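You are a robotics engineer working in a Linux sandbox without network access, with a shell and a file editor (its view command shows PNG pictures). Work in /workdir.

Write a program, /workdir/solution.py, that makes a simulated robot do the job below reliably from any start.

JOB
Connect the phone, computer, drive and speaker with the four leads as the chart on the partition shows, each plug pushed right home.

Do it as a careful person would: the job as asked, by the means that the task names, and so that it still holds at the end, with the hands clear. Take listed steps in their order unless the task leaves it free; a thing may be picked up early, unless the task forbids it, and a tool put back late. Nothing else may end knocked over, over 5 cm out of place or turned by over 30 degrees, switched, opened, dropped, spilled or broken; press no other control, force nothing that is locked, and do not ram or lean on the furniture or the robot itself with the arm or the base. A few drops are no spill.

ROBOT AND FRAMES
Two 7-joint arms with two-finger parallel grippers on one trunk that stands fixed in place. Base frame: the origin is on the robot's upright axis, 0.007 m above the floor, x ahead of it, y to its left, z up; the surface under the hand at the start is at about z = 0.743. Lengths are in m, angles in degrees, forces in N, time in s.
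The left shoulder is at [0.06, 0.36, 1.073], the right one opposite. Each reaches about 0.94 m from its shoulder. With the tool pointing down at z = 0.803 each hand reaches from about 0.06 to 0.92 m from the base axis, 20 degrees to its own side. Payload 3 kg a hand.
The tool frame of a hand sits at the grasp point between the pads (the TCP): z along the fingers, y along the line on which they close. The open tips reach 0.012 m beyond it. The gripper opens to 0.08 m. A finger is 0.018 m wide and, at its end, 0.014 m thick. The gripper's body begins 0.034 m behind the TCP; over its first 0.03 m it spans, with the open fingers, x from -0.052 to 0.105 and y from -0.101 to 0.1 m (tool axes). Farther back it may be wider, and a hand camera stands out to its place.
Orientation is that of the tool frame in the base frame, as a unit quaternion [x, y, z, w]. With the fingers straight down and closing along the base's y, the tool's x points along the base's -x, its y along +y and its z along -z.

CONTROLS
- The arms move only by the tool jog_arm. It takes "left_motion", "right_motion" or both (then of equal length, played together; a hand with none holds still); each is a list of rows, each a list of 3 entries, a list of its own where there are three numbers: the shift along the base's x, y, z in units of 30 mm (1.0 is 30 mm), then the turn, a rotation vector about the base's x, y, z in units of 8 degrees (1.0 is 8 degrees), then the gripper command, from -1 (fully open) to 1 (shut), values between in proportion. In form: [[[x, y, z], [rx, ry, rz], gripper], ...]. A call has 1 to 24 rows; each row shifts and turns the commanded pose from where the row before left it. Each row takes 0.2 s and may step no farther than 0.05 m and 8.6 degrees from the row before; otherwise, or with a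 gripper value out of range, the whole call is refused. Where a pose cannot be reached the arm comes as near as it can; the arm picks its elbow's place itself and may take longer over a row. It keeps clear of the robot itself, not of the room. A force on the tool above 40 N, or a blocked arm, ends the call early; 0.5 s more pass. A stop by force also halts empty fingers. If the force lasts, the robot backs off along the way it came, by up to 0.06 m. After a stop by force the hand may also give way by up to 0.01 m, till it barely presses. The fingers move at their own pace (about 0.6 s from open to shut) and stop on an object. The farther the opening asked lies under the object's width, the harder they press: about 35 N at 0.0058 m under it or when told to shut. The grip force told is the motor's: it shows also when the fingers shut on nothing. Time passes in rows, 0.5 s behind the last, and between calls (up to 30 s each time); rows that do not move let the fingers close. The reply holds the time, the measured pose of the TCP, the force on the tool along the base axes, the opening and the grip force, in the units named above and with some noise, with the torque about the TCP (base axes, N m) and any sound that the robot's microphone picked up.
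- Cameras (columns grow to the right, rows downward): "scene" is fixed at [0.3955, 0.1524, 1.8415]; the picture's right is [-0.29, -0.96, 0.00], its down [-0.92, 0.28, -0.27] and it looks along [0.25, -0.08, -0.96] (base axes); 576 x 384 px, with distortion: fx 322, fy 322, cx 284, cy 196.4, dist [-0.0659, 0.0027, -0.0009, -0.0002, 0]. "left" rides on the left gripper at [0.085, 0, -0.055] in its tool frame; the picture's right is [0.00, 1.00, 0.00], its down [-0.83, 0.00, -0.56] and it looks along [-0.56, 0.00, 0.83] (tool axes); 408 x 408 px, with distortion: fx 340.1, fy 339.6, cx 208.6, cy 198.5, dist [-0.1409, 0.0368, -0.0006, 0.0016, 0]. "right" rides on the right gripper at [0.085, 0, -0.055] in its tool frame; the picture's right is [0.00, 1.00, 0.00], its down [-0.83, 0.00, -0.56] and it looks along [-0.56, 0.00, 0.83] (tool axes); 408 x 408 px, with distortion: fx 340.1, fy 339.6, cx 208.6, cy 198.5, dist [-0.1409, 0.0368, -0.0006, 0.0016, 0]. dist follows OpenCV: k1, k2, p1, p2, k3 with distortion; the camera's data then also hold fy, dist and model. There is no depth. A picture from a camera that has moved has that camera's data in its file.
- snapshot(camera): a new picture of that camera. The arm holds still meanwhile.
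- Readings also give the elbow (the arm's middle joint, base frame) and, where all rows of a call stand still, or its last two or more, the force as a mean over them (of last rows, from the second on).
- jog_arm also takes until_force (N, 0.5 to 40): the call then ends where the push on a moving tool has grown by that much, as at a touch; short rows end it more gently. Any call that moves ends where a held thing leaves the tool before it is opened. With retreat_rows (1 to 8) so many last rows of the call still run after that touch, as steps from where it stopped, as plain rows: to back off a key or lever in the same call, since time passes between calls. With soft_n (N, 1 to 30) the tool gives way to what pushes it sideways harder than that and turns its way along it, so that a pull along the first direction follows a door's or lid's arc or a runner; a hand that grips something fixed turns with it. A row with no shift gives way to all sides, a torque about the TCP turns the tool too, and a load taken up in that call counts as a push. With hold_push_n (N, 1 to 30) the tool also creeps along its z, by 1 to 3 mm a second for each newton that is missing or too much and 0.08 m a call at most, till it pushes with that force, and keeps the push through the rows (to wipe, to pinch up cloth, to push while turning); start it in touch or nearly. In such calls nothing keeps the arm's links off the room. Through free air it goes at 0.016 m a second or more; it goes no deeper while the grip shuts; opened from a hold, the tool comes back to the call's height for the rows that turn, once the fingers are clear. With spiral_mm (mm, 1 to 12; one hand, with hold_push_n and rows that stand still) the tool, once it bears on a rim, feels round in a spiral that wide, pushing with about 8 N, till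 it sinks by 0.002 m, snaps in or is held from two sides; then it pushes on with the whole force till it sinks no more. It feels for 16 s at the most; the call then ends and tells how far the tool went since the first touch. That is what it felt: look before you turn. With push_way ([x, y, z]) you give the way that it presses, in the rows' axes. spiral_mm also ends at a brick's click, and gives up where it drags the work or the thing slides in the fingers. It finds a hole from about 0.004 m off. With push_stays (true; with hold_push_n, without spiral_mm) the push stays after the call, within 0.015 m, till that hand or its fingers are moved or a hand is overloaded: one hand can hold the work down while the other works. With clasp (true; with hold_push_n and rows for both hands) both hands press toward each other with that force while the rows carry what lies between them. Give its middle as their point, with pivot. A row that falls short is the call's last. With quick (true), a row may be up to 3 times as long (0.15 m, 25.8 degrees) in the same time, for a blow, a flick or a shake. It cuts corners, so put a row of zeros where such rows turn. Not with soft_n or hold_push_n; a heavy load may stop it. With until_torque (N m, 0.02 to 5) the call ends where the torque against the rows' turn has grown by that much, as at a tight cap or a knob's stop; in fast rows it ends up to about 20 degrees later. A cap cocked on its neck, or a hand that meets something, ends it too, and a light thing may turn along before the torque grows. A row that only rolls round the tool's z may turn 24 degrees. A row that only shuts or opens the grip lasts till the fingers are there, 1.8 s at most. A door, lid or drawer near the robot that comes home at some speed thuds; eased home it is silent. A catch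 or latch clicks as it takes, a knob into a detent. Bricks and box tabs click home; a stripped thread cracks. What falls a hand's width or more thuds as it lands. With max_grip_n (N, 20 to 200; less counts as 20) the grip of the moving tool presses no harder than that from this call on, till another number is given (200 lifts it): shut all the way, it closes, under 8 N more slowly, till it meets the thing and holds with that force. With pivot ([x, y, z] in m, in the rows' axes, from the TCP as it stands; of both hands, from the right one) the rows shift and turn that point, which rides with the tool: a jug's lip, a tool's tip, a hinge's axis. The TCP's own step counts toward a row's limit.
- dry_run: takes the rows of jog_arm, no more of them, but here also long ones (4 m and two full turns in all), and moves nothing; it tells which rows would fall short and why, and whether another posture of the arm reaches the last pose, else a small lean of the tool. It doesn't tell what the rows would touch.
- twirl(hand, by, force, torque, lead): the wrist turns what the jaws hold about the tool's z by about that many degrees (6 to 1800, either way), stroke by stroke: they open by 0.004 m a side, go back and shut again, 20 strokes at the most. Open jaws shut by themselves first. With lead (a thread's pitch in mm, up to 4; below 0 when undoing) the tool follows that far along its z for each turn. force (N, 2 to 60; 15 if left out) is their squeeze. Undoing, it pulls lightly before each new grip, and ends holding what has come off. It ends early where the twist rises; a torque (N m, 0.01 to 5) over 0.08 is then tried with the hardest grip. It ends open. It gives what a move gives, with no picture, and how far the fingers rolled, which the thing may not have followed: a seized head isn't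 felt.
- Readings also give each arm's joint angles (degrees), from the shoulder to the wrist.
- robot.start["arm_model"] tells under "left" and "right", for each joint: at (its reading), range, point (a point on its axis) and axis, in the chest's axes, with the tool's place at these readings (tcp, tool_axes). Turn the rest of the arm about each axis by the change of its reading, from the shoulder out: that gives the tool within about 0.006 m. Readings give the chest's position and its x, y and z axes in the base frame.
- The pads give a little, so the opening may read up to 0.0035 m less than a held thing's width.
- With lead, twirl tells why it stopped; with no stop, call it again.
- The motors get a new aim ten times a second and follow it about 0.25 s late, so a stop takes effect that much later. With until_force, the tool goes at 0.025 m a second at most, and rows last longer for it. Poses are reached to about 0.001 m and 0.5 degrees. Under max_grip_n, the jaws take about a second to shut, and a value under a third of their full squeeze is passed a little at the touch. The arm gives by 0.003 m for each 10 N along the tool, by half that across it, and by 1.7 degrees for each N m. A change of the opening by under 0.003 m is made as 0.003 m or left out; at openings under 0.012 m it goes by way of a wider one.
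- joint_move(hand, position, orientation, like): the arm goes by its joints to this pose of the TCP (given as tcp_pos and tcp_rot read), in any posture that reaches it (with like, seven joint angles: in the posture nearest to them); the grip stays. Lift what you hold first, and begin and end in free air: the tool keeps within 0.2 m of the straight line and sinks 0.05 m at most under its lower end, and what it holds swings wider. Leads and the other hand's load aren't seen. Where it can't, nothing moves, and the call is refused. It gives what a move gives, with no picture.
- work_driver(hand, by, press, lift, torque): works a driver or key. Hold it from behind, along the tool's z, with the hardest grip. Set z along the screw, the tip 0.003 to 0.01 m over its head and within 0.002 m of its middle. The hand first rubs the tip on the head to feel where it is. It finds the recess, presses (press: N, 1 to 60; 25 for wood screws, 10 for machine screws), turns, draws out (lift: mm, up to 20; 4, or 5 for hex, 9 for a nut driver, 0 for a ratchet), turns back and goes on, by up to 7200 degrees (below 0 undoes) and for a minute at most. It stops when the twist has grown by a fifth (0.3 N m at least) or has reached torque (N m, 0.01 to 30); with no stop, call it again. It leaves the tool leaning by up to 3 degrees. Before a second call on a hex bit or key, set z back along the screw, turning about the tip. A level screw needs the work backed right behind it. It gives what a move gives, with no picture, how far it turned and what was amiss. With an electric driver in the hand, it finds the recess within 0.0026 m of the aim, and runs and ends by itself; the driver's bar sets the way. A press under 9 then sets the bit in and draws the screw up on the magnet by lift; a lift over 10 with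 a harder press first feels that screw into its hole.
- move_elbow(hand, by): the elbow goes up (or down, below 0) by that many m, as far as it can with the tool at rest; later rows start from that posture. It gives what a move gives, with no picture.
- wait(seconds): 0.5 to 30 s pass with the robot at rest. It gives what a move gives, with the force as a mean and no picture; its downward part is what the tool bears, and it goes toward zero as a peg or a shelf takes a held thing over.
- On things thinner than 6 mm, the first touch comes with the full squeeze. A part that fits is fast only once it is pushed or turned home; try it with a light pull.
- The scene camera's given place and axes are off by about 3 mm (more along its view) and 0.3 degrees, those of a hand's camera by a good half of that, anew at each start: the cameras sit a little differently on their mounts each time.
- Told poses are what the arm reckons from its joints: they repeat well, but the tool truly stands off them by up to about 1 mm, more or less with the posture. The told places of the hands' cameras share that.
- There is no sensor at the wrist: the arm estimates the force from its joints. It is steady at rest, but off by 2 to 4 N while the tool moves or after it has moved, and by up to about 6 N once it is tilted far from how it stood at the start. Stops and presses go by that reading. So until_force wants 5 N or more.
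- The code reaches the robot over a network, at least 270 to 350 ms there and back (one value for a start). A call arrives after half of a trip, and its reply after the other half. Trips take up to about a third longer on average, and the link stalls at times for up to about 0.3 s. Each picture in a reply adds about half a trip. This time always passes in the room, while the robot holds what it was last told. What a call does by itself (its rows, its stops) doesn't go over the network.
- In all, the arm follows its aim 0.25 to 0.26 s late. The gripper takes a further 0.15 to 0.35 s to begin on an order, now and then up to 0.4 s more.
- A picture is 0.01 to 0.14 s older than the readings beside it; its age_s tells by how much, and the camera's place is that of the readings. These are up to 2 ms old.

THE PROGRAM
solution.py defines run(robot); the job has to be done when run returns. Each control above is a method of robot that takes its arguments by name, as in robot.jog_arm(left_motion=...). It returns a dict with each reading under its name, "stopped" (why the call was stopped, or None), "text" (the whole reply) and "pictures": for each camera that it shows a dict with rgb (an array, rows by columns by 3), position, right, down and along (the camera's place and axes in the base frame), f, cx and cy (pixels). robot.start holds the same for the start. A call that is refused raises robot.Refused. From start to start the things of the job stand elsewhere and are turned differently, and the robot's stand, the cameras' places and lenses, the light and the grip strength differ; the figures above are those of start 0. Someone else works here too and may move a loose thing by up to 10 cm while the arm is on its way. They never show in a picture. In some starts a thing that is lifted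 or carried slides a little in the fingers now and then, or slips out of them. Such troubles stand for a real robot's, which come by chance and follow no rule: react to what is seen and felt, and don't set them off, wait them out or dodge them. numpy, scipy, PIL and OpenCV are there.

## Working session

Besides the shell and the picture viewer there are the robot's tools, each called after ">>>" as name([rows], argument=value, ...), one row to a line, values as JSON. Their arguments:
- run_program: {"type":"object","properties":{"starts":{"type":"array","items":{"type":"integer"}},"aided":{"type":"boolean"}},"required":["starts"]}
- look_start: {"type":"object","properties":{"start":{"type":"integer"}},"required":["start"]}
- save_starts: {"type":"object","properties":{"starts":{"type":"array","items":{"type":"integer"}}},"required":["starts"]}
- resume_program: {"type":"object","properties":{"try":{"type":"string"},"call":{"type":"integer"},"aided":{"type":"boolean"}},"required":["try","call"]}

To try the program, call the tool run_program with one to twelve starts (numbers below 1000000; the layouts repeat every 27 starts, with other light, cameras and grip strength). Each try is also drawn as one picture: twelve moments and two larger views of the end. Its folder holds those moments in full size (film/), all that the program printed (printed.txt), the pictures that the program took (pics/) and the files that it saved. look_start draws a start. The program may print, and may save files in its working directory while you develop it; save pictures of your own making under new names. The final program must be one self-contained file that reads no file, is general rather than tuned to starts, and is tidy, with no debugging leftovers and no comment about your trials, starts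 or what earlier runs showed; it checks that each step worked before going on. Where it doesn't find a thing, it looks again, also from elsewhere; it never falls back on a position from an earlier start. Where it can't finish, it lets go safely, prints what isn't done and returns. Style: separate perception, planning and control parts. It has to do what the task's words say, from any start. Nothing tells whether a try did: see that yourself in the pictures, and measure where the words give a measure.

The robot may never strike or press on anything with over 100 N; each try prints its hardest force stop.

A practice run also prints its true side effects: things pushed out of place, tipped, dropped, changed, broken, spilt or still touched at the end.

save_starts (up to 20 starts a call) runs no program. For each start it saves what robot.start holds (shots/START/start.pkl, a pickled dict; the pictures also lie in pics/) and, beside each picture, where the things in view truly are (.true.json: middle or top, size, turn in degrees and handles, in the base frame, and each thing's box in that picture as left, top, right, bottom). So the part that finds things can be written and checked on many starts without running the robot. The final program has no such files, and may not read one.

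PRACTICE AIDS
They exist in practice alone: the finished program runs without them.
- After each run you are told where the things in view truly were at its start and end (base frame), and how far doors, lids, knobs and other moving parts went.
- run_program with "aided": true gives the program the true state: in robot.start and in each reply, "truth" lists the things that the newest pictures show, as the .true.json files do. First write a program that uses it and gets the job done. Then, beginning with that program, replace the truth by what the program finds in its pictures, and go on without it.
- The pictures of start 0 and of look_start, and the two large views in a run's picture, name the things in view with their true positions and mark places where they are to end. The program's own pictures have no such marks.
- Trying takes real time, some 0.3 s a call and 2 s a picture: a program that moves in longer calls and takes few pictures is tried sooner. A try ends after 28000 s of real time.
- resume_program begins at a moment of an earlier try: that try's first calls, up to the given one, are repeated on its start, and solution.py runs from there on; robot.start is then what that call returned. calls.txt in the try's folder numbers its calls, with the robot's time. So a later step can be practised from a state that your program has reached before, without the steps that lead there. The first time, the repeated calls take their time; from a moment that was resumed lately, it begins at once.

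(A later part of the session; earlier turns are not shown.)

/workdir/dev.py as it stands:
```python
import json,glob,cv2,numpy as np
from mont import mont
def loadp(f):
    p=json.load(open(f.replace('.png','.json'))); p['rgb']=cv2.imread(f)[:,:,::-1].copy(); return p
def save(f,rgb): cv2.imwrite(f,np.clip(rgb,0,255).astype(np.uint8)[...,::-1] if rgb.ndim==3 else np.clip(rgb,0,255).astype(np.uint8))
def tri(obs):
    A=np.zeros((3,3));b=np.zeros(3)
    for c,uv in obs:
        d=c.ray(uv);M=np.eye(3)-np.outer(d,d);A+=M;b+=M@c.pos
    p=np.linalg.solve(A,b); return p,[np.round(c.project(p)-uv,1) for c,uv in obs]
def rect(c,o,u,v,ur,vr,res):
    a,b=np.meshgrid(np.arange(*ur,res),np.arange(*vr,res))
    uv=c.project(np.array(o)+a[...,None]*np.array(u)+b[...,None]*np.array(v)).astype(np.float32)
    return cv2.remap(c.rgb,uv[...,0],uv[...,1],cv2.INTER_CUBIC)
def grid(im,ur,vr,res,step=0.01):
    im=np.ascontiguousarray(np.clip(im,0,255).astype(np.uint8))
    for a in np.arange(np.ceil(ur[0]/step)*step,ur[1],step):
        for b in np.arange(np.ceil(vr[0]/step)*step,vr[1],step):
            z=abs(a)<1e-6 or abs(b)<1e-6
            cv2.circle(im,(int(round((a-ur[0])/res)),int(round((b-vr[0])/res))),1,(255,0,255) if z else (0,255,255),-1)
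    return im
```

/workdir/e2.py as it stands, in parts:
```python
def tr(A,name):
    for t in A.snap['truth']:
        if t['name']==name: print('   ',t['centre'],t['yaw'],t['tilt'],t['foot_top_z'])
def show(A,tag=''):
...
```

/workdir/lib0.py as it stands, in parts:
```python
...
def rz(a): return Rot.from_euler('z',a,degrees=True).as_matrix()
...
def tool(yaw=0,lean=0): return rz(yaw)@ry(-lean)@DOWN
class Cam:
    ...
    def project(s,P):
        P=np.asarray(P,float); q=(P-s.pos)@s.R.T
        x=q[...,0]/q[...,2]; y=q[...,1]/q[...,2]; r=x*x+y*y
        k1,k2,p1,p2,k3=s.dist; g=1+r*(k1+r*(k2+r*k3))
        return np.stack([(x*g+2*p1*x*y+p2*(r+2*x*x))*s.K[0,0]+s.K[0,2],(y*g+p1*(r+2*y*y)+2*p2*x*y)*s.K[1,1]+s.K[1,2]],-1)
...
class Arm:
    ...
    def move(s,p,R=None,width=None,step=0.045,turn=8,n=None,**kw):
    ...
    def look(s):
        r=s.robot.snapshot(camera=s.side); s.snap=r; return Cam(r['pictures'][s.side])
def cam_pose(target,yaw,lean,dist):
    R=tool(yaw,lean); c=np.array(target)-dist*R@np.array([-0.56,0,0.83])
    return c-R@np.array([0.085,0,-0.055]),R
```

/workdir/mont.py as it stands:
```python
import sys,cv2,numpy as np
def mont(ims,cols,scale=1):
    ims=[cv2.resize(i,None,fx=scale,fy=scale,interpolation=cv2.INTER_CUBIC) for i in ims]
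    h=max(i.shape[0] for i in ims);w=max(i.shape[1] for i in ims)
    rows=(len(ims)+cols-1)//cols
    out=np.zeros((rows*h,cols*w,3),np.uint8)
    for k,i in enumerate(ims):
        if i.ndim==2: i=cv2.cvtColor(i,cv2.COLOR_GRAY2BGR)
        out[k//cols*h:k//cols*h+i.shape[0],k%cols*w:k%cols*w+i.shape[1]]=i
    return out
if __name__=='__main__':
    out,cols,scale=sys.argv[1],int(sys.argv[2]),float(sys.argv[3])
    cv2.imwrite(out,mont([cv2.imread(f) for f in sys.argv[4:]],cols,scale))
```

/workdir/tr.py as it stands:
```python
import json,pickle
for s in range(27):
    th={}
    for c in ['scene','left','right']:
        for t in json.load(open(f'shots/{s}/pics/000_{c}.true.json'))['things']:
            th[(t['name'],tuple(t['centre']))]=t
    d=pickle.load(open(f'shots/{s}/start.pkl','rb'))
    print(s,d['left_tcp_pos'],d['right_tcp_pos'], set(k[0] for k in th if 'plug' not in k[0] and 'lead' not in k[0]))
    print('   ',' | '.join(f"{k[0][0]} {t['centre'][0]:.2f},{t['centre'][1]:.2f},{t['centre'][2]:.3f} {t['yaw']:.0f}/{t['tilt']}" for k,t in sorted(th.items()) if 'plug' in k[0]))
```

```bash
cd /workdir; head -42 runs/006_start0/printed.txt | cut -c1-130 | grep -v "^    \[0.6[24]"; python3 mont.py tmp/a.png 4 1.1 $(ls runs/006_start0/pics/*_left.png | sed -n '3p;4p;5p;6p;7p;9p;10p;14p'); sed -i 's/in range(27)/in eval(__import__("sys").argv[1])/' tr.py; python3 tr.py "[0,27,54,1,28,4,31]"
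```

```text
left t=3.7 err [0.4 1.3 0.5] [0.17 0.11 0.49] F [ 0.   1.2 -1. ] w 0.0346 J [28.2, 20.8, -25.0, 140.5, -5.7, 25.6, 119.0] []
 t=3.7 [523.7 364.5 803.5] [ 1.0948e+02 -1.2200e+01  5.0000e-02] F [ 0.   1.2 -1. ] [-0.13, -0.3, 0.07] w 0.0346 0.0 None {}
[0, 0, 0] t=4.8 [523.7 364.3 803.4] [ 1.0917e+02 -1.2270e+01 -1.0000e-02] F [ 1.   1.3 -1.3] [-0.13, -0.2, 0.14] w 0.0346 0.1 None
[0, 0, 0] t=5.9 [523.7 364.3 803.4] [ 1.0917e+02 -1.2270e+01 -1.0000e-02] F [ 0.9  1.  -1. ] [-0.1, -0.23, 0.14] w 0.0346 0.0 None
[0.2, 0, 0] t=7.0 [523.8 364.6 803.3] [ 1.0917e+02 -1.2270e+01 -1.0000e-02] F [ 1.1  0.  -1. ] [0.01, -0.19, 0.12] w 0.0346 0.0 No
[0.2, 0, 0] t=8.0 [523.7 364.6 803.2] [ 1.0917e+02 -1.2270e+01 -1.0000e-02] F [ 1.3 -0.2 -1.5] [0.02, -0.13, 0.14] w 0.0346 0.1 No
[0.2, 0, 0] t=9.1 [523.8 364.1 803.3] [ 1.0917e+02 -1.2270e+01 -1.0000e-02] F [ 1.8  0.4 -2.2] [-0.03, -0.11, 0.14] w 0.0346 0.1 N
[-0.2, 0, 0] t=10.2 [523.8 364.3 803.4] [ 1.0917e+02 -1.2270e+01 -1.0000e-02] F [ 0.3  0.6 -1.5] [-0.04, -0.23, 0.04] w 0.0346 0.0
[-0.2, 0, 0] t=11.2 [523.8 364.3 803.4] [ 1.0917e+02 -1.2270e+01 -1.0000e-02] F [ 1.   0.5 -1.1] [-0.08, -0.08, 0.07] w 0.0346 0.0
[-0.2, 0, 0] t=12.3 [523.7 364.5 803.3] [ 1.0917e+02 -1.2270e+01 -1.0000e-02] F [-0.1  0.  -1.2] [-0.02, -0.23, 0.05] w 0.0346 0.0
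[0, 0, 0.5] t=13.5 [523.6 364.4 803.3] [ 1.0917e+02 -1.2270e+01 -1.0000e-02] F [-0.8  0.2 -1.2] [-0.07, -0.3, 0.07] w 0.0346 0.2 N
[0, 0, 0.5] t=14.5 [523.5 364.3 804.1] [ 1.0922e+02 -1.2190e+01  8.0000e-02] F [ 0.6  0.9 -1. ] [-0.13, -0.08, 0.11] w 0.0346 0.1 
[0, 0, -0.5] t=15.6 [523.7 364.5 803.3] [ 1.0917e+02 -1.2270e+01 -1.0000e-02] F [0.1 1.2 0.4] [-0.18, -0.15, 0.13] w 0.0346 0.0 No
[0, 0, -0.5] t=16.8 [523.7 364.1 803.2] [ 1.0917e+02 -1.2270e+01 -1.0000e-02] F [-0.3  0.1 -0.8] [0.0, -0.18, 0.09] w 0.0346 0.0 N
[0, 1, 0] t=17.8 [524.  365.  803.1] [ 1.0917e+02 -1.2270e+01 -1.0000e-02] F [-0.1  0.2 -1.3] [-0.01, -0.18, 0.13] w 0.0346 0.1 No
[0, -1, 0] t=18.9 [523.6 364.3 803. ] [ 1.0917e+02 -1.2270e+01 -1.0000e-02] F [ 0.6  0.8 -2.1] [0.01, -0.11, 0.14] w 0.0346 0.2 No
[0, 3, 0] t=20.0 [523.7 367.1 803.2] [ 1.0917e+02 -1.2270e+01 -1.0000e-02] F [-0.2  0.  -0.7] [-0.03, -0.2, 0.15] w 0.0346 0.1 Non
[0, -3, 0] t=21.1 [523.8 364.2 803.2] [ 1.0917e+02 -1.2270e+01 -1.0000e-02] F [ 1.4  0.2 -0.3] [-0.03, -0.04, 0.24] w 0.0346 0.1 N
left t=22.8 err [-0.4  0.4  0.2] [-0.42 -0.29  0.22] F [ 1.3  1.1 -1. ] w 0.0346 J [40.4, 30.2, -33.3, 139.3, 16.8, 21.2, 103.2] [
STOP stopped in row 14 (left hand): the force on the tool changed by as much as was asked; the commanded pose now lies on the row'
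left t=26.6 err [-0.3 -0.   9. ] [-0.15 -0.04 -0.18] F [0.8 0.9 0.1] w 0.0346 J [39.4, 32.1, -32.0, 138.5, 17.5, 20.3, 102.7] []
touch t=26.6 [523.  363.2 757. ] [ 1.0882e+02 -1.1850e+01  1.0000e-02] F [0.8 0.9 0.1] [-0.09, -0.28, 0.25] w 0.0346 0.0 stopped i
left t=27.9 err [ 0.1 -0.1 -0.2] [-0.15 -0.04 -0.18] F [ 1.6  0.1 -0.6] w 0.0346 J [39.7, 31.9, -32.2, 138.6, 17.4, 20.4, 102.8] [
 t=27.9 [523.1 363.1 758.3] [ 1.0882e+02 -1.1850e+01  1.0000e-02] F [ 1.6  0.1 -0.6] [-0.01, -0.19, 0.28] w 0.0346 0.0 None {}
shut t=30.0 [523.  363.2 758.2] [ 1.0882e+02 -1.1850e+01  1.0000e-02] F [ 1.5  0.3 -0.8] [-0.02, -0.19, 0.28] w 0.0131 34.5 None {
    [0.522, 0.367, 0.749] 19.0 90 [0.743, 0.756]
left t=31.6 err [-0.1  0.   0.4] [0.33 0.15 0.33] F [ 1.9 -0.6 -3.2] w 0.0131 J [44.5, 27.6, -37.8, 140.0, 13.7, 24.2, 105.5] []
    [0.522, 0.367, 0.779] 19.0 91 [0.773, 0.786]
left t=35.8 err [-0.1  0.5 -0.1] [ 0.07  0.06 -0.14] F [ 0.3  1.8 -0.8] w 0.0131 J [-3.8, 22.1, 0.5, 145.9, -17.8, 0.1, 17.1] []
    [0.544, 0.361, 0.782] -87.0 90 [0.776, 0.788]
left t=37.8 err [ 0.9 -0.6  0.1] [-0.17 -0.06 -0.05] F [-1.3  0.6 -1.8] w 0.0131 J [-6.9, 32.1, 4.5, 128.2, -15.2, 8.1, 14.2] []
    [0.634, 0.364, 0.77] -87.0 90 [0.763, 0.776]
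 t=37.8 [631.9 363.8 779.1] [  2.79 -12.06  -0.18] F [-1.3  0.6 -1.8] [-0.27, -0.41, 0.2] w 0.0131 35.1 None {}
in t=39.5 [632.8 363.7 779.1] [  2.77 -12.06  -0.06] F [-0.4  0.6 -2.3] [-0.28, -0.24, 0.18] w 0.0131 34.8 None {}
    [0.636, 0.364, 0.77] -87.0 90 [0.764, 0.776]
in t=41.1 [634.2 364.6 779. ] [  2.77 -12.06  -0.06] F [ 0.  -0.1 -1.6] [-0.19, -0.22, 0.17] w 0.0131 35.5 None {}
in t=42.3 [635.6 364.3 779. ] [  2.77 -12.06  -0.06] F [ 0.1  0.8 -1.3] [-0.32, -0.18, 0.16] w 0.0131 34.9 None {}
0 [0.4061, 0.3176, 1.0843] [0.6147, -0.2075, 1.1074] {'ink cartridge'}
    b 0.57,-0.06,0.749 178/90 | b 0.64,0.31,0.749 19/90 | g 0.47,-0.16,0.748 159/90 | g 0.52,0.21,0.748 -6/90 | r 0.61,-0.16,0.748 -179/90 | r 0.62,0.22,0.748 -1/90 | y 0.52,0.37,0.749 19/90 | y 0.65,0.00,0.749 -167/90
27 [0.4364, 0.2778, 1.0593] [0.6286, -0.1892, 1.0872] {'ink cartridge'}
    b 0.57,-0.06,0.749 178/90 | b 0.64,0.31,0.749 19/90 | g 0.47,-0.16,0.748 159/90 | g 0.52,0.21,0.748 -6/90 | r 0.61,-0.16,0.748 -179/90 | r 0.62,0.22,0.748 0/90 | y 0.52,0.37,0.749 19/90 | y 0.65,0.00,0.749 -167/90
54 [0.5473, 0.3863, 1.0564] [0.5906, -0.1307, 1.0638] {'cartridge holder', 'ink cartridge'}
    b 0.57,-0.06,0.749 178/90 | b 0.64,0.31,0.749 19/90 | g 0.47,-0.16,0.748 159/90 | g 0.52,0.21,0.748 -6/90 | r 0.61,-0.16,0.748 -179/90 | r 0.62,0.22,0.748 -1/90 | y 0.52,0.37,0.749 19/90 | y 0.65,0.00,0.749 -167/90
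1 [0.4954, 0.2624, 1.0572] [0.6558, -0.1178, 1.0832] {'cartridge holder', 'ink cartridge'}
    b 0.66,0.38,0.748 1/90 | b 0.67,-0.01,0.748 178/90 | g 0.44,-0.07,0.747 136/90 | g 0.53,0.28,0.747 9/90 | r 0.55,-0.15,0.747 152/90 | r 0.62,0.19,0.747 37/90 | y 0.46,0.22,0.748 0/90 | y 0.48,-0.12,0.748 146/90
28 [0.4361, 0.2883, 1.0669] [0.5822, -0.2099, 1.0212] {'ink cartridge'}
    b 0.66,0.38,0.748 1/90 | b 0.67,-0.01,0.748 178/90 | g 0.44,-0.07,0.747 136/90 | g 0.53,0.28,0.747 9/90 | r 0.55,-0.15,0.747 152/90 | r 0.62,0.19,0.747 37/90 | y 0.46,0.22,0.748 0/90 | y 0.48,-0.12,0.748 146/90
4 [0.5673, 0.3581, 1.041] [0.58, -0.2197, 1.1084] {'ink cartridge'}
    b 0.71,-0.09,0.756 -163/89 | b 0.79,0.27,0.756 -17/90 | g 0.61,-0.06,0.755 -164/90 | g 0.65,0.28,0.755 -45/90 | r 0.65,-0.18,0.755 158/90 | r 0.71,0.19,0.755 -9/90 | y 0.53,-0.13,0.756 -135/90 | y 0.56,0.21,0.756 -34/90
31 [0.4658, 0.223, 1.0101] [0.627, -0.2006, 1.094] {'cartridge holder', 'ink cartridge'}
    b 0.71,-0.09,0.756 -163/89 | b 0.79,0.27,0.756 -17/90 | g 0.61,-0.06,0.755 -164/90 | g 0.65,0.28,0.755 -45/90 | r 0.65,-0.18,0.755 158/90 | r 0.71,0.19,0.755 -9/90 | y 0.53,-0.13,0.756 -135/90 | y 0.56,0.21,0.756 -34/90
```

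View /workdir/tmp/a.png

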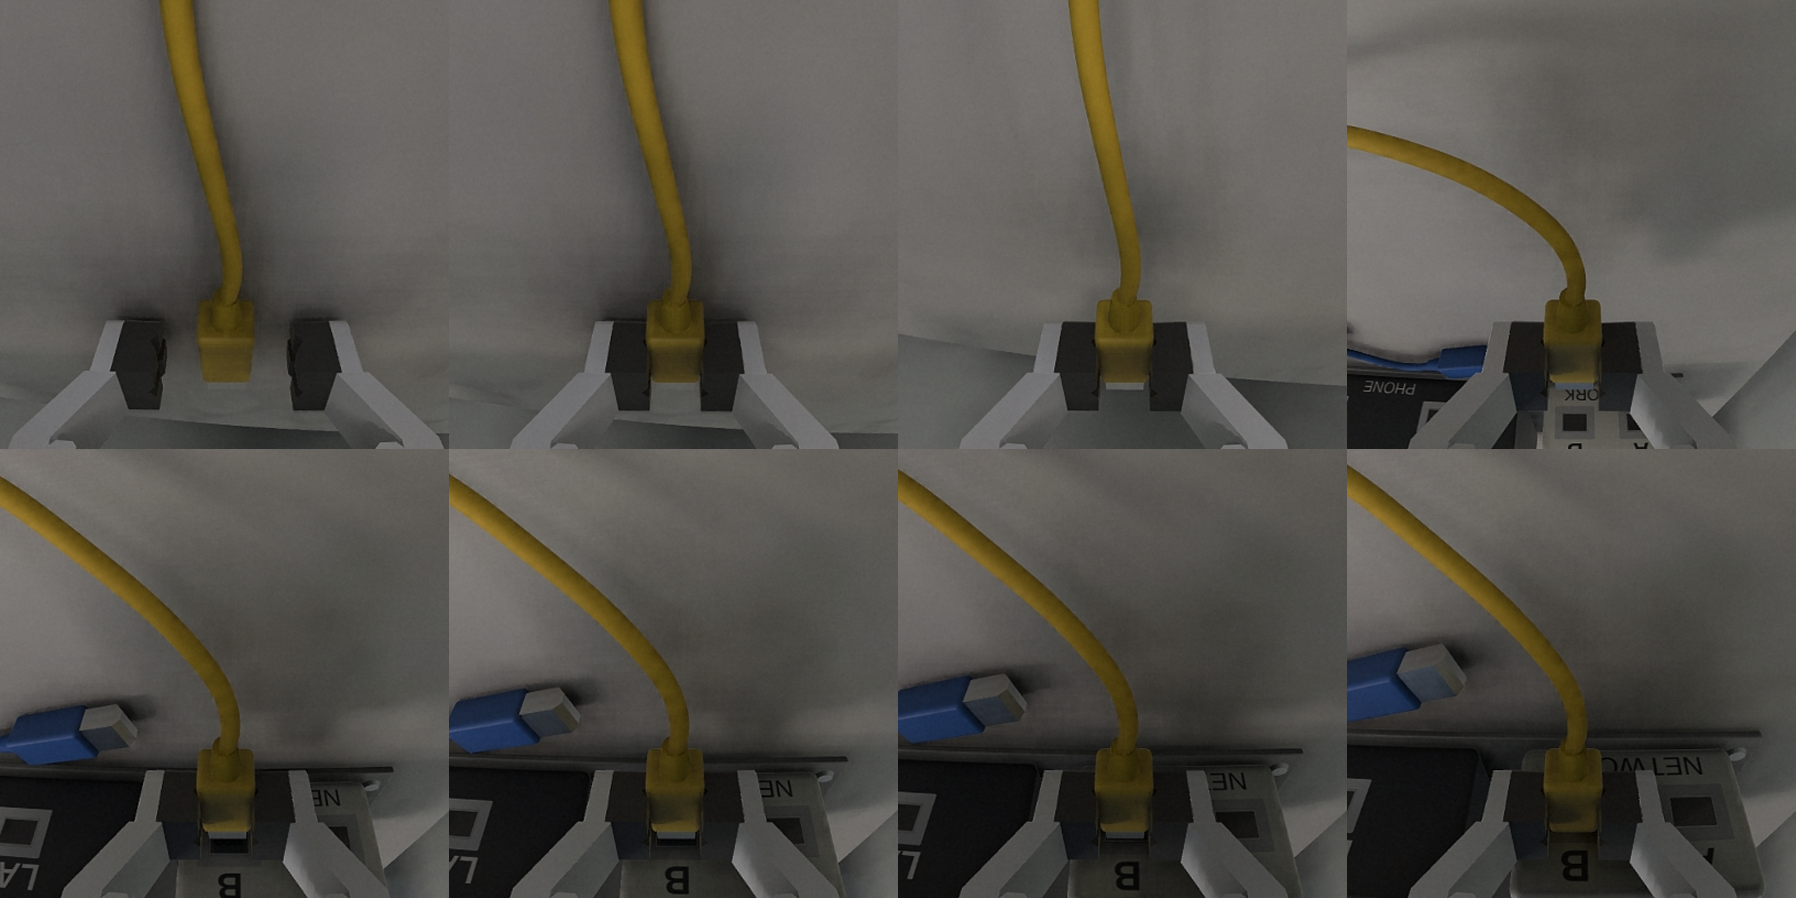

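```bash
cd /workdir; cat > row0.py <<'E'
from lib0 import *
from dev import *
from scipy.optimize import least_squares
from scipy import ndimage as ndi
SOCK=[('lan',.390),('lan',.354),('lan',.276),('lan',.206),('lan',.120),('usb',.078),('jack',.038),('jack',0),('usb',-.072),('jack',-.158)]
def template(kind,res,m=(0.0145,0.0105)):
    k=6; nu,nv=int(round(m[0]/res)),int(round(m[1]/res))
    u=(np.arange((2*nu+1)*k)+.5)/k-nu-.5; v=(np.arange((2*nv+1)*k)+.5)/k-nv-.5
    U,V=np.meshgrid(abs(u)*res,abs(v)*res)
    hole={'lan':(U<.0065)&(V<.0047),'usb':(U<.0065)&(V<.0029),'jack':np.hypot(U,V)<.0023}[kind]
    t=((U<.011)&(V<.009)&~hole).astype(np.float32)
    return cv2.GaussianBlur(cv2.resize(t,(2*nu+1,2*nv+1),interpolation=cv2.INTER_AREA),(0,0),0.8)
def sample(c,img,P):
    q=(P-c.pos)@c.R.T; uv=c.project(P).astype(np.float32)
    ok=(q[...,2]>0.01)&(np.hypot(q[...,0],q[...,1])<1.2*q[...,2]); uv[~ok]=-10
    return cv2.remap(img,uv[...,0],uv[...,1],cv2.INTER_LINEAR)
def peaks(c):
    g=c.rgb.astype(np.float32).mean(2); out=[]
    ys=np.arange(c.pos[1]-.35,c.pos[1]+.35,.001); zs=np.arange(.78-.035,.78+.035,.001)
    Y,Z=np.meshgrid(ys,zs)
    for x in np.arange(.6,.92,.015):
        im=sample(c,g,np.stack([x+0*Y,Y,Z],-1))
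        for k in ['lan','usb','jack']:
            t=template(k,.001); s=cv2.matchTemplate(im,t,cv2.TM_CCOEFF_NORMED)
            for i,j in zip(*np.nonzero((s>.5)&(s==ndi.maximum_filter(s,9)))):
                p=np.array([x,ys[j+t.shape[1]//2],zs[i+t.shape[0]//2]]); d=p-c.pos
                out.append((s[i,j],k,c.pos,d/np.linalg.norm(d)))
    out.sort(key=lambda a:-a[0]); keep=[]
    for o in out:
        if all(o[1]!=q[1] or np.linalg.norm(o[3]-q[3])>.012 for q in keep): keep.append(o)
    return keep[:40]
def fit(cs):
    pk=sum([peaks(c) for c in cs],[])
    sc=np.array([p[0] for p in pk]);O=np.array([p[2] for p in pk]);D=np.array([p[3] for p in pk])
    same=np.array([[p[1]==k for k,_ in SOCK] for p in pk]); off=np.array([o for _,o in SOCK])
    best=(0,)
    for z in np.arange(.764,.796,.004):
        P=(O+D*((z-O[:,2])/D[:,2])[:,None])[:,:2]
        for yaw in np.arange(-12,12.1,1):
            Q=P@rz(yaw)[:2,:2]
            i,j=np.nonzero(same); V=Q[i]-np.c_[0*j,off[j]]
            w=np.exp(-((V[:,None]-V[None])**2).sum(-1)/2/.003**2)*(sc[i]-.45)
            k=w.sum(1).argmax()
            if w[k].sum()>best[0]: m=np.linalg.norm(V-V[k],axis=1)<.007; best=(w[k].sum(),np.r_[rz(yaw)[:2,:2]@V[k],z,yaw],i[m],j[m])
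    _,x,i,j=best
    f=lambda x:np.cross(x[:3]+off[j,None]*rz(x[3])[:,1]-O[i],D[i]).ravel()
    r=least_squares(f,x,loss='soft_l1',f_scale=.001)
    return r.x,best[0],sorted(j),np.abs(r.fun).max()
if __name__=='__main__':
    out={}
    for s in range(27):
        d=pickle.load(open(f'shots/{s}/start.pkl','rb'))
        x,sc,j,e=fit([Cam(d['pictures'][k]) for k in ['left','right']]); out[s]=x
        print(s,np.round(x,3),round(sc,2),''.join(map(str,j)),round(e*1000,1))
    pickle.dump(out,open('rows.pkl','wb'))
E
time python3 row0.py
```

```text
0 [0.688 0.012 0.77  2.772] 3.61 23456779 1.2
1 [ 0.688 -0.026  0.767 -2.741] 2.51 2356679 2.5
2 [ 0.749 -0.056  0.768 -4.313] 2.68 2355679 1.8
3 [ 0.773 -0.032  0.776 -3.146] 2.85 345679 0.2
4 [ 0.764 -0.065  0.777 -6.665] 2.12 25679 0.3
5 [ 0.693 -0.071  0.773 -3.194] 2.62 234679 0.7
6 [ 0.753 -0.057  0.767 -4.601] 3.38 23455679 1.3
7 [ 0.753 -0.094  0.769 -5.496] 3.01 2345679 1.4
8 [ 0.677 -0.065  0.772 -3.928] 2.44 234679 1.9
9 [ 0.767 -0.064  0.775 -4.8  ] 2.22 23679 1.8
10 [ 0.688 -0.094  0.777 -5.128] 2.51 235679 1.2
11 [0.772 0.045 0.776 5.835] 3.17 2345679 1.4
12 [ 0.669 -0.079  0.77  -2.953] 2.92 2345679 0.9
13 [ 0.685 -0.009  0.786  0.686] 3.1 2345679 1.0
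14 [0.736 0.028 0.784 1.411] 2.79 2345679 1.9
15 [0.733 0.117 0.775 5.316] 3.44 234566779 2.1
16 [ 7.460e-01 -1.000e-03  7.700e-01  2.624e+00] 3.16 2345679 0.7
17 [ 0.783 -0.061  0.79  -1.291] 1.45 679 0.3
18 [0.743 0.005 0.787 0.414] 3.23 234556677 4.5
19 [0.737 0.015 0.774 1.662] 3.91 234556679 1.4
20 [0.74  0.028 0.77  2.421] 3.21 2345566779 2.5
21 [ 0.762 -0.016  0.777 -1.484] 3.47 23456679 1.2
22 [0.738 0.006 0.78  2.444] 3.34 23445679 2.4
23 [ 0.739 -0.083  0.779 -5.481] 3.17 23445679 2.4
24 [ 0.714  0.019  0.781 -2.608] 3.69 234455679 1.9
25 [0.72  0.083 0.771 4.244] 3.07 2345679 1.9
26 [7.000e-01 3.000e-03 7.730e-01 3.414e+00] 1.93 23679 3.0
real	0m28.697s
user	0m25.852s
sys	0m1.803s
```

```bash
cd /workdir; cat > lay.py <<'E'
from row0 import *
import sys
rows=pickle.load(open('rows.pkl','rb')); ims=[]
res=.0022
for s in range(27):
    x=rows[s]; d=pickle.load(open(f'shots/{s}/start.pkl','rb')); R=rz(x[3])
    th={}
    for c in ['scene','left','right']:
        for t in json.load(open(f'shots/{s}/pics/000_{c}.true.json'))['things']: th[(t['name'],tuple(t['centre']))]=t
    zt=np.median([t['foot_top_z'][0] for t in th.values() if 'plug' in t['name']])
    V,U=np.meshgrid(np.arange(.55,-.44,-res),np.arange(.04,-.40,-res))
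    P=np.r_[x[:2],zt+.003]+U[...,None]*R[:,0]+V[...,None]*R[:,1]
    c=Cam(d['pictures']['scene']); im=np.clip(sample(c,c.rgb,P)*1.6,0,255).astype(np.uint8)
    cv2.line(im,(int((.55-.405)/res),int(.04/res)),(int((.55+.198)/res),int(.04/res)),(255,0,255))
    cv2.putText(im,str(s),(3,190),0,.7,(255,255,0),2); ims.append(im)
    loc=lambda t:((np.array(t['centre'])-x[:3])@R*1000).round().astype(int)
    print(s,'dz %.0f'%((x[2]-zt)*1000),' '.join(f"{t['name'][0]}({loc(t)[0]},{loc(t)[1]},{(t['yaw']+90-x[3]+180)%360-180:.0f})" for k,t in sorted(th.items()) if 'plug' in t['name']),'ink',max([tuple(loc(t)[[1,0,2]].tolist()) for t in th.values() if 'ink' in t['name']]))
save('tmp/a.png',mont(ims,4))
E
python3 lay.py
```

```text
0 dz 27 b(-119,-65,-95) b(-33,300,106) g(-231,-164,-114) g(-154,209,81) r(-88,-167,-92) r(-56,212,86) y(-148,363,106) y(-40,-6,-80) ink (-229, -112, 4)
1 dz 25 b(-51,400,94) b(-15,16,-89) g(-248,-54,-131) g(-173,295,102) r(-135,-131,-115) r(-77,214,130) y(-235,233,93) y(-199,-105,-121) ink (-226, -117, 6)
2 dz 25 b(-110,-41,-93) b(-84,343,84) g(-209,-146,-120) g(-126,218,68) r(-95,-84,-113) r(-60,282,96) y(-263,-136,-99) y(-217,211,109) ink (-221, -119, 10)
3 dz 30 b(-111,-49,-91) b(-120,337,95) g(-172,-43,-91) g(-89,325,86) r(-58,-161,-93) r(-40,220,87) y(-331,204,107) y(-263,-162,-106) ink (-227, -109, 0)
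4 dz 27 b(-46,-32,-66) b(-16,331,80) g(-154,-11,-67) g(-150,328,52) r(-101,-132,-105) r(-82,248,88) y(-224,-88,-38) y(-237,248,63) ink (-222, -114, 6)
5 dz 28 b(-180,-32,-73) b(-111,332,67) g(-135,2,-119) g(-85,373,96) r(-44,-121,-88) r(-34,248,80) y(-240,-118,-59) y(-214,199,30) ink (-221, -113, 7)
6 dz 25 b(-13,-43,-83) b(-34,333,71) g(-263,252,111) g(-103,-90,-86) r(-75,-145,-94) r(-45,235,85) y(-248,12,-97) y(-143,380,68) ink (-228, -111, 8)
7 dz 26 b(-152,318,128) b(-114,-51,-96) g(-210,-159,-71) g(-186,211,91) r(-73,-39,-112) r(-68,330,95) y(-267,-82,-106) y(-210,292,58) ink (-231, -116, 5)
8 dz 26 b(-162,406,102) b(-137,50,-35) g(-163,-161,-47) g(-176,197,70) r(-97,244,99) r(-18,-118,-77) y(-43,-32,-84) y(-26,349,78) ink (-227, -115, 6)
9 dz 25 b(-125,40,-99) b(-49,411,89) g(-69,-187,-144) g(-52,179,85) r(-92,281,94) r(-16,-82,-94) y(-203,75,-163) y(-103,394,71) ink (-225, -116, 10)
10 dz 27 b(-146,-133,-115) b(-100,246,92) g(-212,278,66) g(-170,-100,-78) r(-54,-115,-90) r(-58,265,90) y(-122,357,116) y(-41,-6,-70) ink (-226, -117, 6)
11 dz 24 b(-66,377,72) b(-63,1,-88) g(-203,224,70) g(-137,-127,-125) r(-50,279,73) r(-71,-98,-82) y(-249,-30,-143) y(-173,326,106) ink (-231, -116, 6)
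12 dz 27 b(-113,-52,-97) b(-78,331,83) g(-179,242,109) g(-106,-136,-70) r(-62,-25,-61) r(-25,332,65) y(-257,-61,-95) y(-177,281,41) ink (-223, -115, 9)
13 dz 28 b(-109,409,128) b(-70,69,-44) g(-204,248,104) g(-80,-111,-83) r(-33,-112,-89) r(-24,250,87) y(-202,-15,-124) y(-41,332,61) ink (-222, -111, 8)
14 dz 29 b(-87,386,102) b(-43,54,-54) g(-155,238,85) g(-113,-125,-109) r(-103,231,87) r(-22,-134,-65) y(-201,363,55) y(-202,45,-22) ink (-228, -108, 4)
15 dz 23 b(-72,386,119) b(-32,14,-87) g(-156,207,67) g(-153,-174,-92) r(-68,221,73) r(-56,-156,-84) y(-334,-105,-152) y(-199,215,84) ink (-225, -115, 11)
16 dz 28 b(-91,370,68) b(-30,11,-59) g(-250,225,118) g(-154,-109,-113) r(-70,-130,-94) r(-34,248,85) y(-216,333,118) y(-209,-27,-118) ink (-227, -113, 3)
17 dz 34 b(-90,376,122) b(-26,13,-106) g(-168,-109,-108) g(-96,270,82) r(-129,-145,-99) r(-52,225,88) y(-306,-55,-101) y(-181,304,85) ink (-229, -111, -3)
18 dz 27 b(-105,-6,-91) b(-88,378,88) g(-175,116,94) g(-48,-234,-84) r(-131,-136,-134) r(-65,210,101) y(-240,-137,-99) y(-170,224,51) ink (-231, -116, 5)
19 dz 21 b(-131,325,85) b(-54,-46,-90) g(-138,-33,-144) g(-90,316,80) r(-107,-128,-99) r(-47,248,81) y(-220,261,107) y(-212,-116,-89) ink (-224, -116, 13)
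20 dz 29 b(-140,350,82) b(-107,-10,-28) g(-146,-52,-78) g(-77,314,61) r(-73,234,121) r(-71,-116,-127) y(-222,319,143) y(-212,-21,-114) ink (-228, -111, 4)
21 dz 24 b(-152,366,109) b(-102,-11,-99) g(-177,218,143) g(-141,-139,-101) r(-80,-99,-120) r(-65,265,78) y(-177,59,-95) y(-78,418,80) ink (-221, -114, 12)
22 dz 25 b(-78,-75,-80) b(-62,291,116) g(-248,234,113) g(-172,-143,-83) r(-150,-126,-117) r(-84,228,105) y(-240,355,103) y(-215,-25,-100) ink (-229, -117, 6)
23 dz 25 b(-58,-33,-70) b(-91,336,103) g(-221,-126,-99) g(-165,256,81) r(-127,-141,-90) r(-35,216,96) y(-237,-17,-72) y(-199,360,69) ink (-232, -115, 6)
24 dz 23 b(-119,21,-84) b(-83,390,56) g(-188,-136,-122) g(-168,232,98) r(-49,-64,-130) r(-42,304,97) y(-288,357,102) y(-237,-20,-91) ink (-225, -115, 10)
25 dz 23 b(-109,436,93) b(-69,61,-72) g(-170,226,59) g(-130,-126,-61) r(-41,204,89) r(-31,-142,-64) y(-286,-24,-106) y(-179,345,74) ink (-229, -116, 8)
26 dz 26 b(-79,6,-43) b(-52,324,38) g(-158,307,51) g(-177,-46,-68) r(-54,143,94) r(-31,-238,-86) y(-259,-113,-99) y(-232,269,89) ink (-227, -116, 6)
```

View /workdir/tmp/a.png

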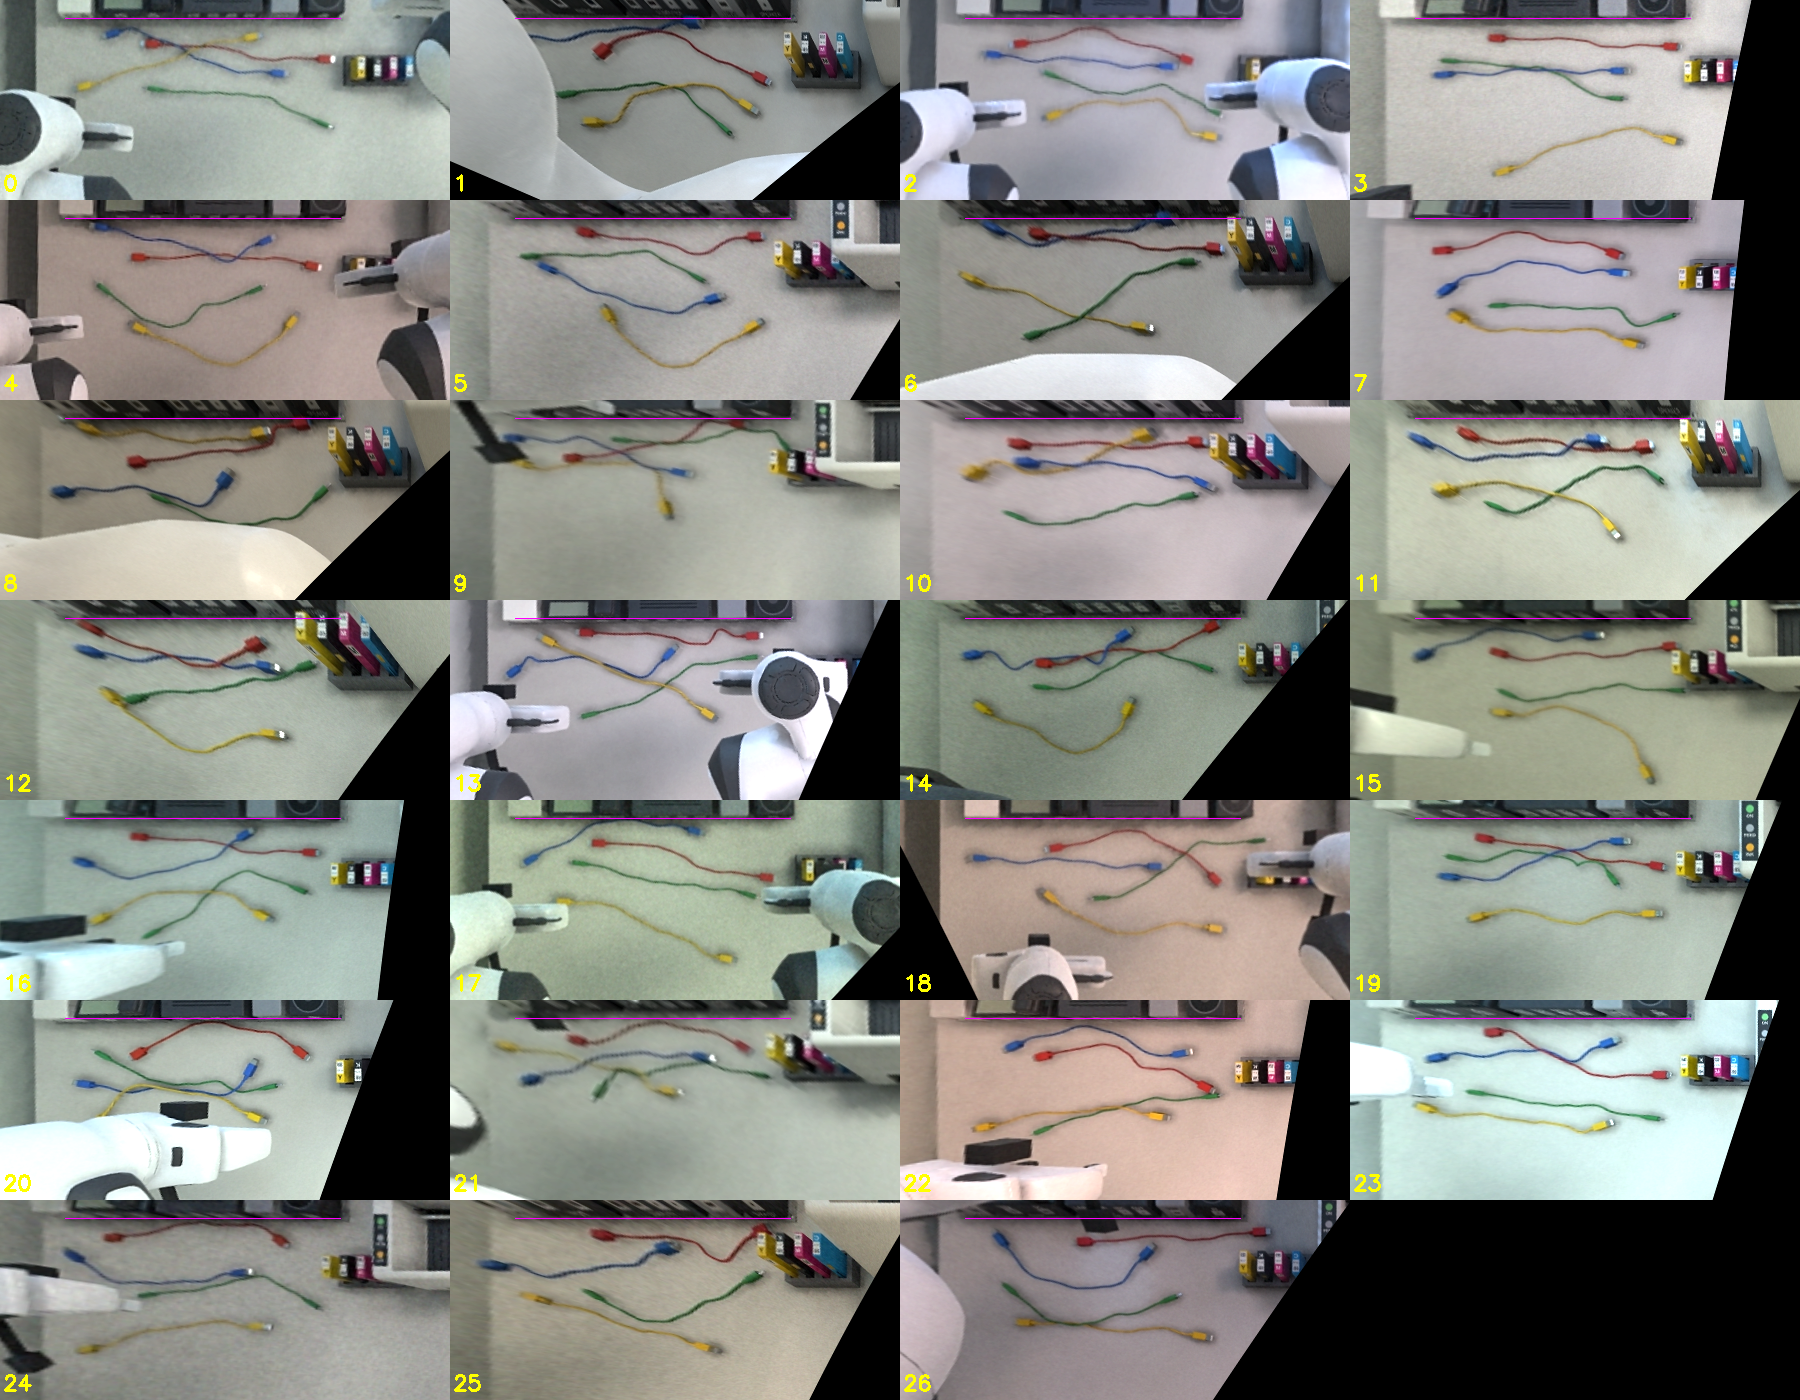

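```bash
cd /workdir; cat > lab.py <<'E'
from row0 import *
rows=pickle.load(open('rows.pkl','rb')); ims=[];ch=[]
for s in range(27):
    x=rows[s]; d=pickle.load(open(f'shots/{s}/start.pkl','rb')); R=rz(x[3])
    a=rect(Cam(d['pictures']['left']),x[:3],-R[:,1],[0,0,-1],(-.41,-.06),(-.024,.014),.0007)
    b=rect(Cam(d['pictures']['right']),x[:3],-R[:,1],[0,0,-1],(-.06,.03),(-.024,.014),.0007)
    b2=rect(Cam(d['pictures']['left']),x[:3],-R[:,1],[0,0,-1],(-.06,.03),(-.024,.014),.0007)
    ims.append(np.hstack([a,b2,b])*1.7)
    ch.append(np.clip(rect(Cam(d['pictures']['scene']),x[:3]+.36*R[:,0],-R[:,1],[0,0,-1],(-.30,.2),(-.31,-.02),.0015)*1.6,0,255).astype(np.uint8))
save('tmp/a.png',mont([np.clip(i,0,255).astype(np.uint8) for i in ims],2)); save('tmp/b.png',mont(ch,5))
E
python3 lab.py
cat > e3.py <<'E'

def run(robot):
    L=Arm(robot,'left'); Rr=Arm(robot,'right')
    O=np.array([0.688,0.012,0.743]); Y=2.77; W=lambda u,v,z:O+rz(Y)@[u,v,z]
    L.move(*cam_pose(W(-.17,.28,0),Y,-15,0.42)); Rr.move(*cam_pose(W(-.17,-.04,0),Y,-15,0.42)); L.look(); Rr.look()
    Rr.move(W(-.2,-.3,.25),tool(Y,0)); Rr.look()
    Rr.move(W(-.2,-.25,.12),tool(Y,20)); Rr.look()
    Rr.move(W(-.05,-.1,.16),tool(Y-90,15)); Rr.look()
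    Rr.move(W(-.2,-.3,.25),tool(Y,0)); Rr.move([.38,-.36,1.05],tool(0,0))
    L.move(W(0,.15,.15),tool(Y+60,0))
    L.move(W(0.03,.10,.085),tool(Y+80,20)); L.look()
    L.move(W(0,.25,.15),tool(Y+60,10)); L.look()
    L.move(W(-.15,.35,.2),tool(Y+80,0)); L.look()
    L.move(W(-.05,.4,.2),tool(Y,0)); L.look()
    L.move(W(-.05,.08,.25),tool(Y,45)); L.look()
    L.move(W(-.0,.2,.22),tool(Y-15,45)); L.look()
E
cat lib0.py e3.py > solution.py
```

```text
(no output)
```

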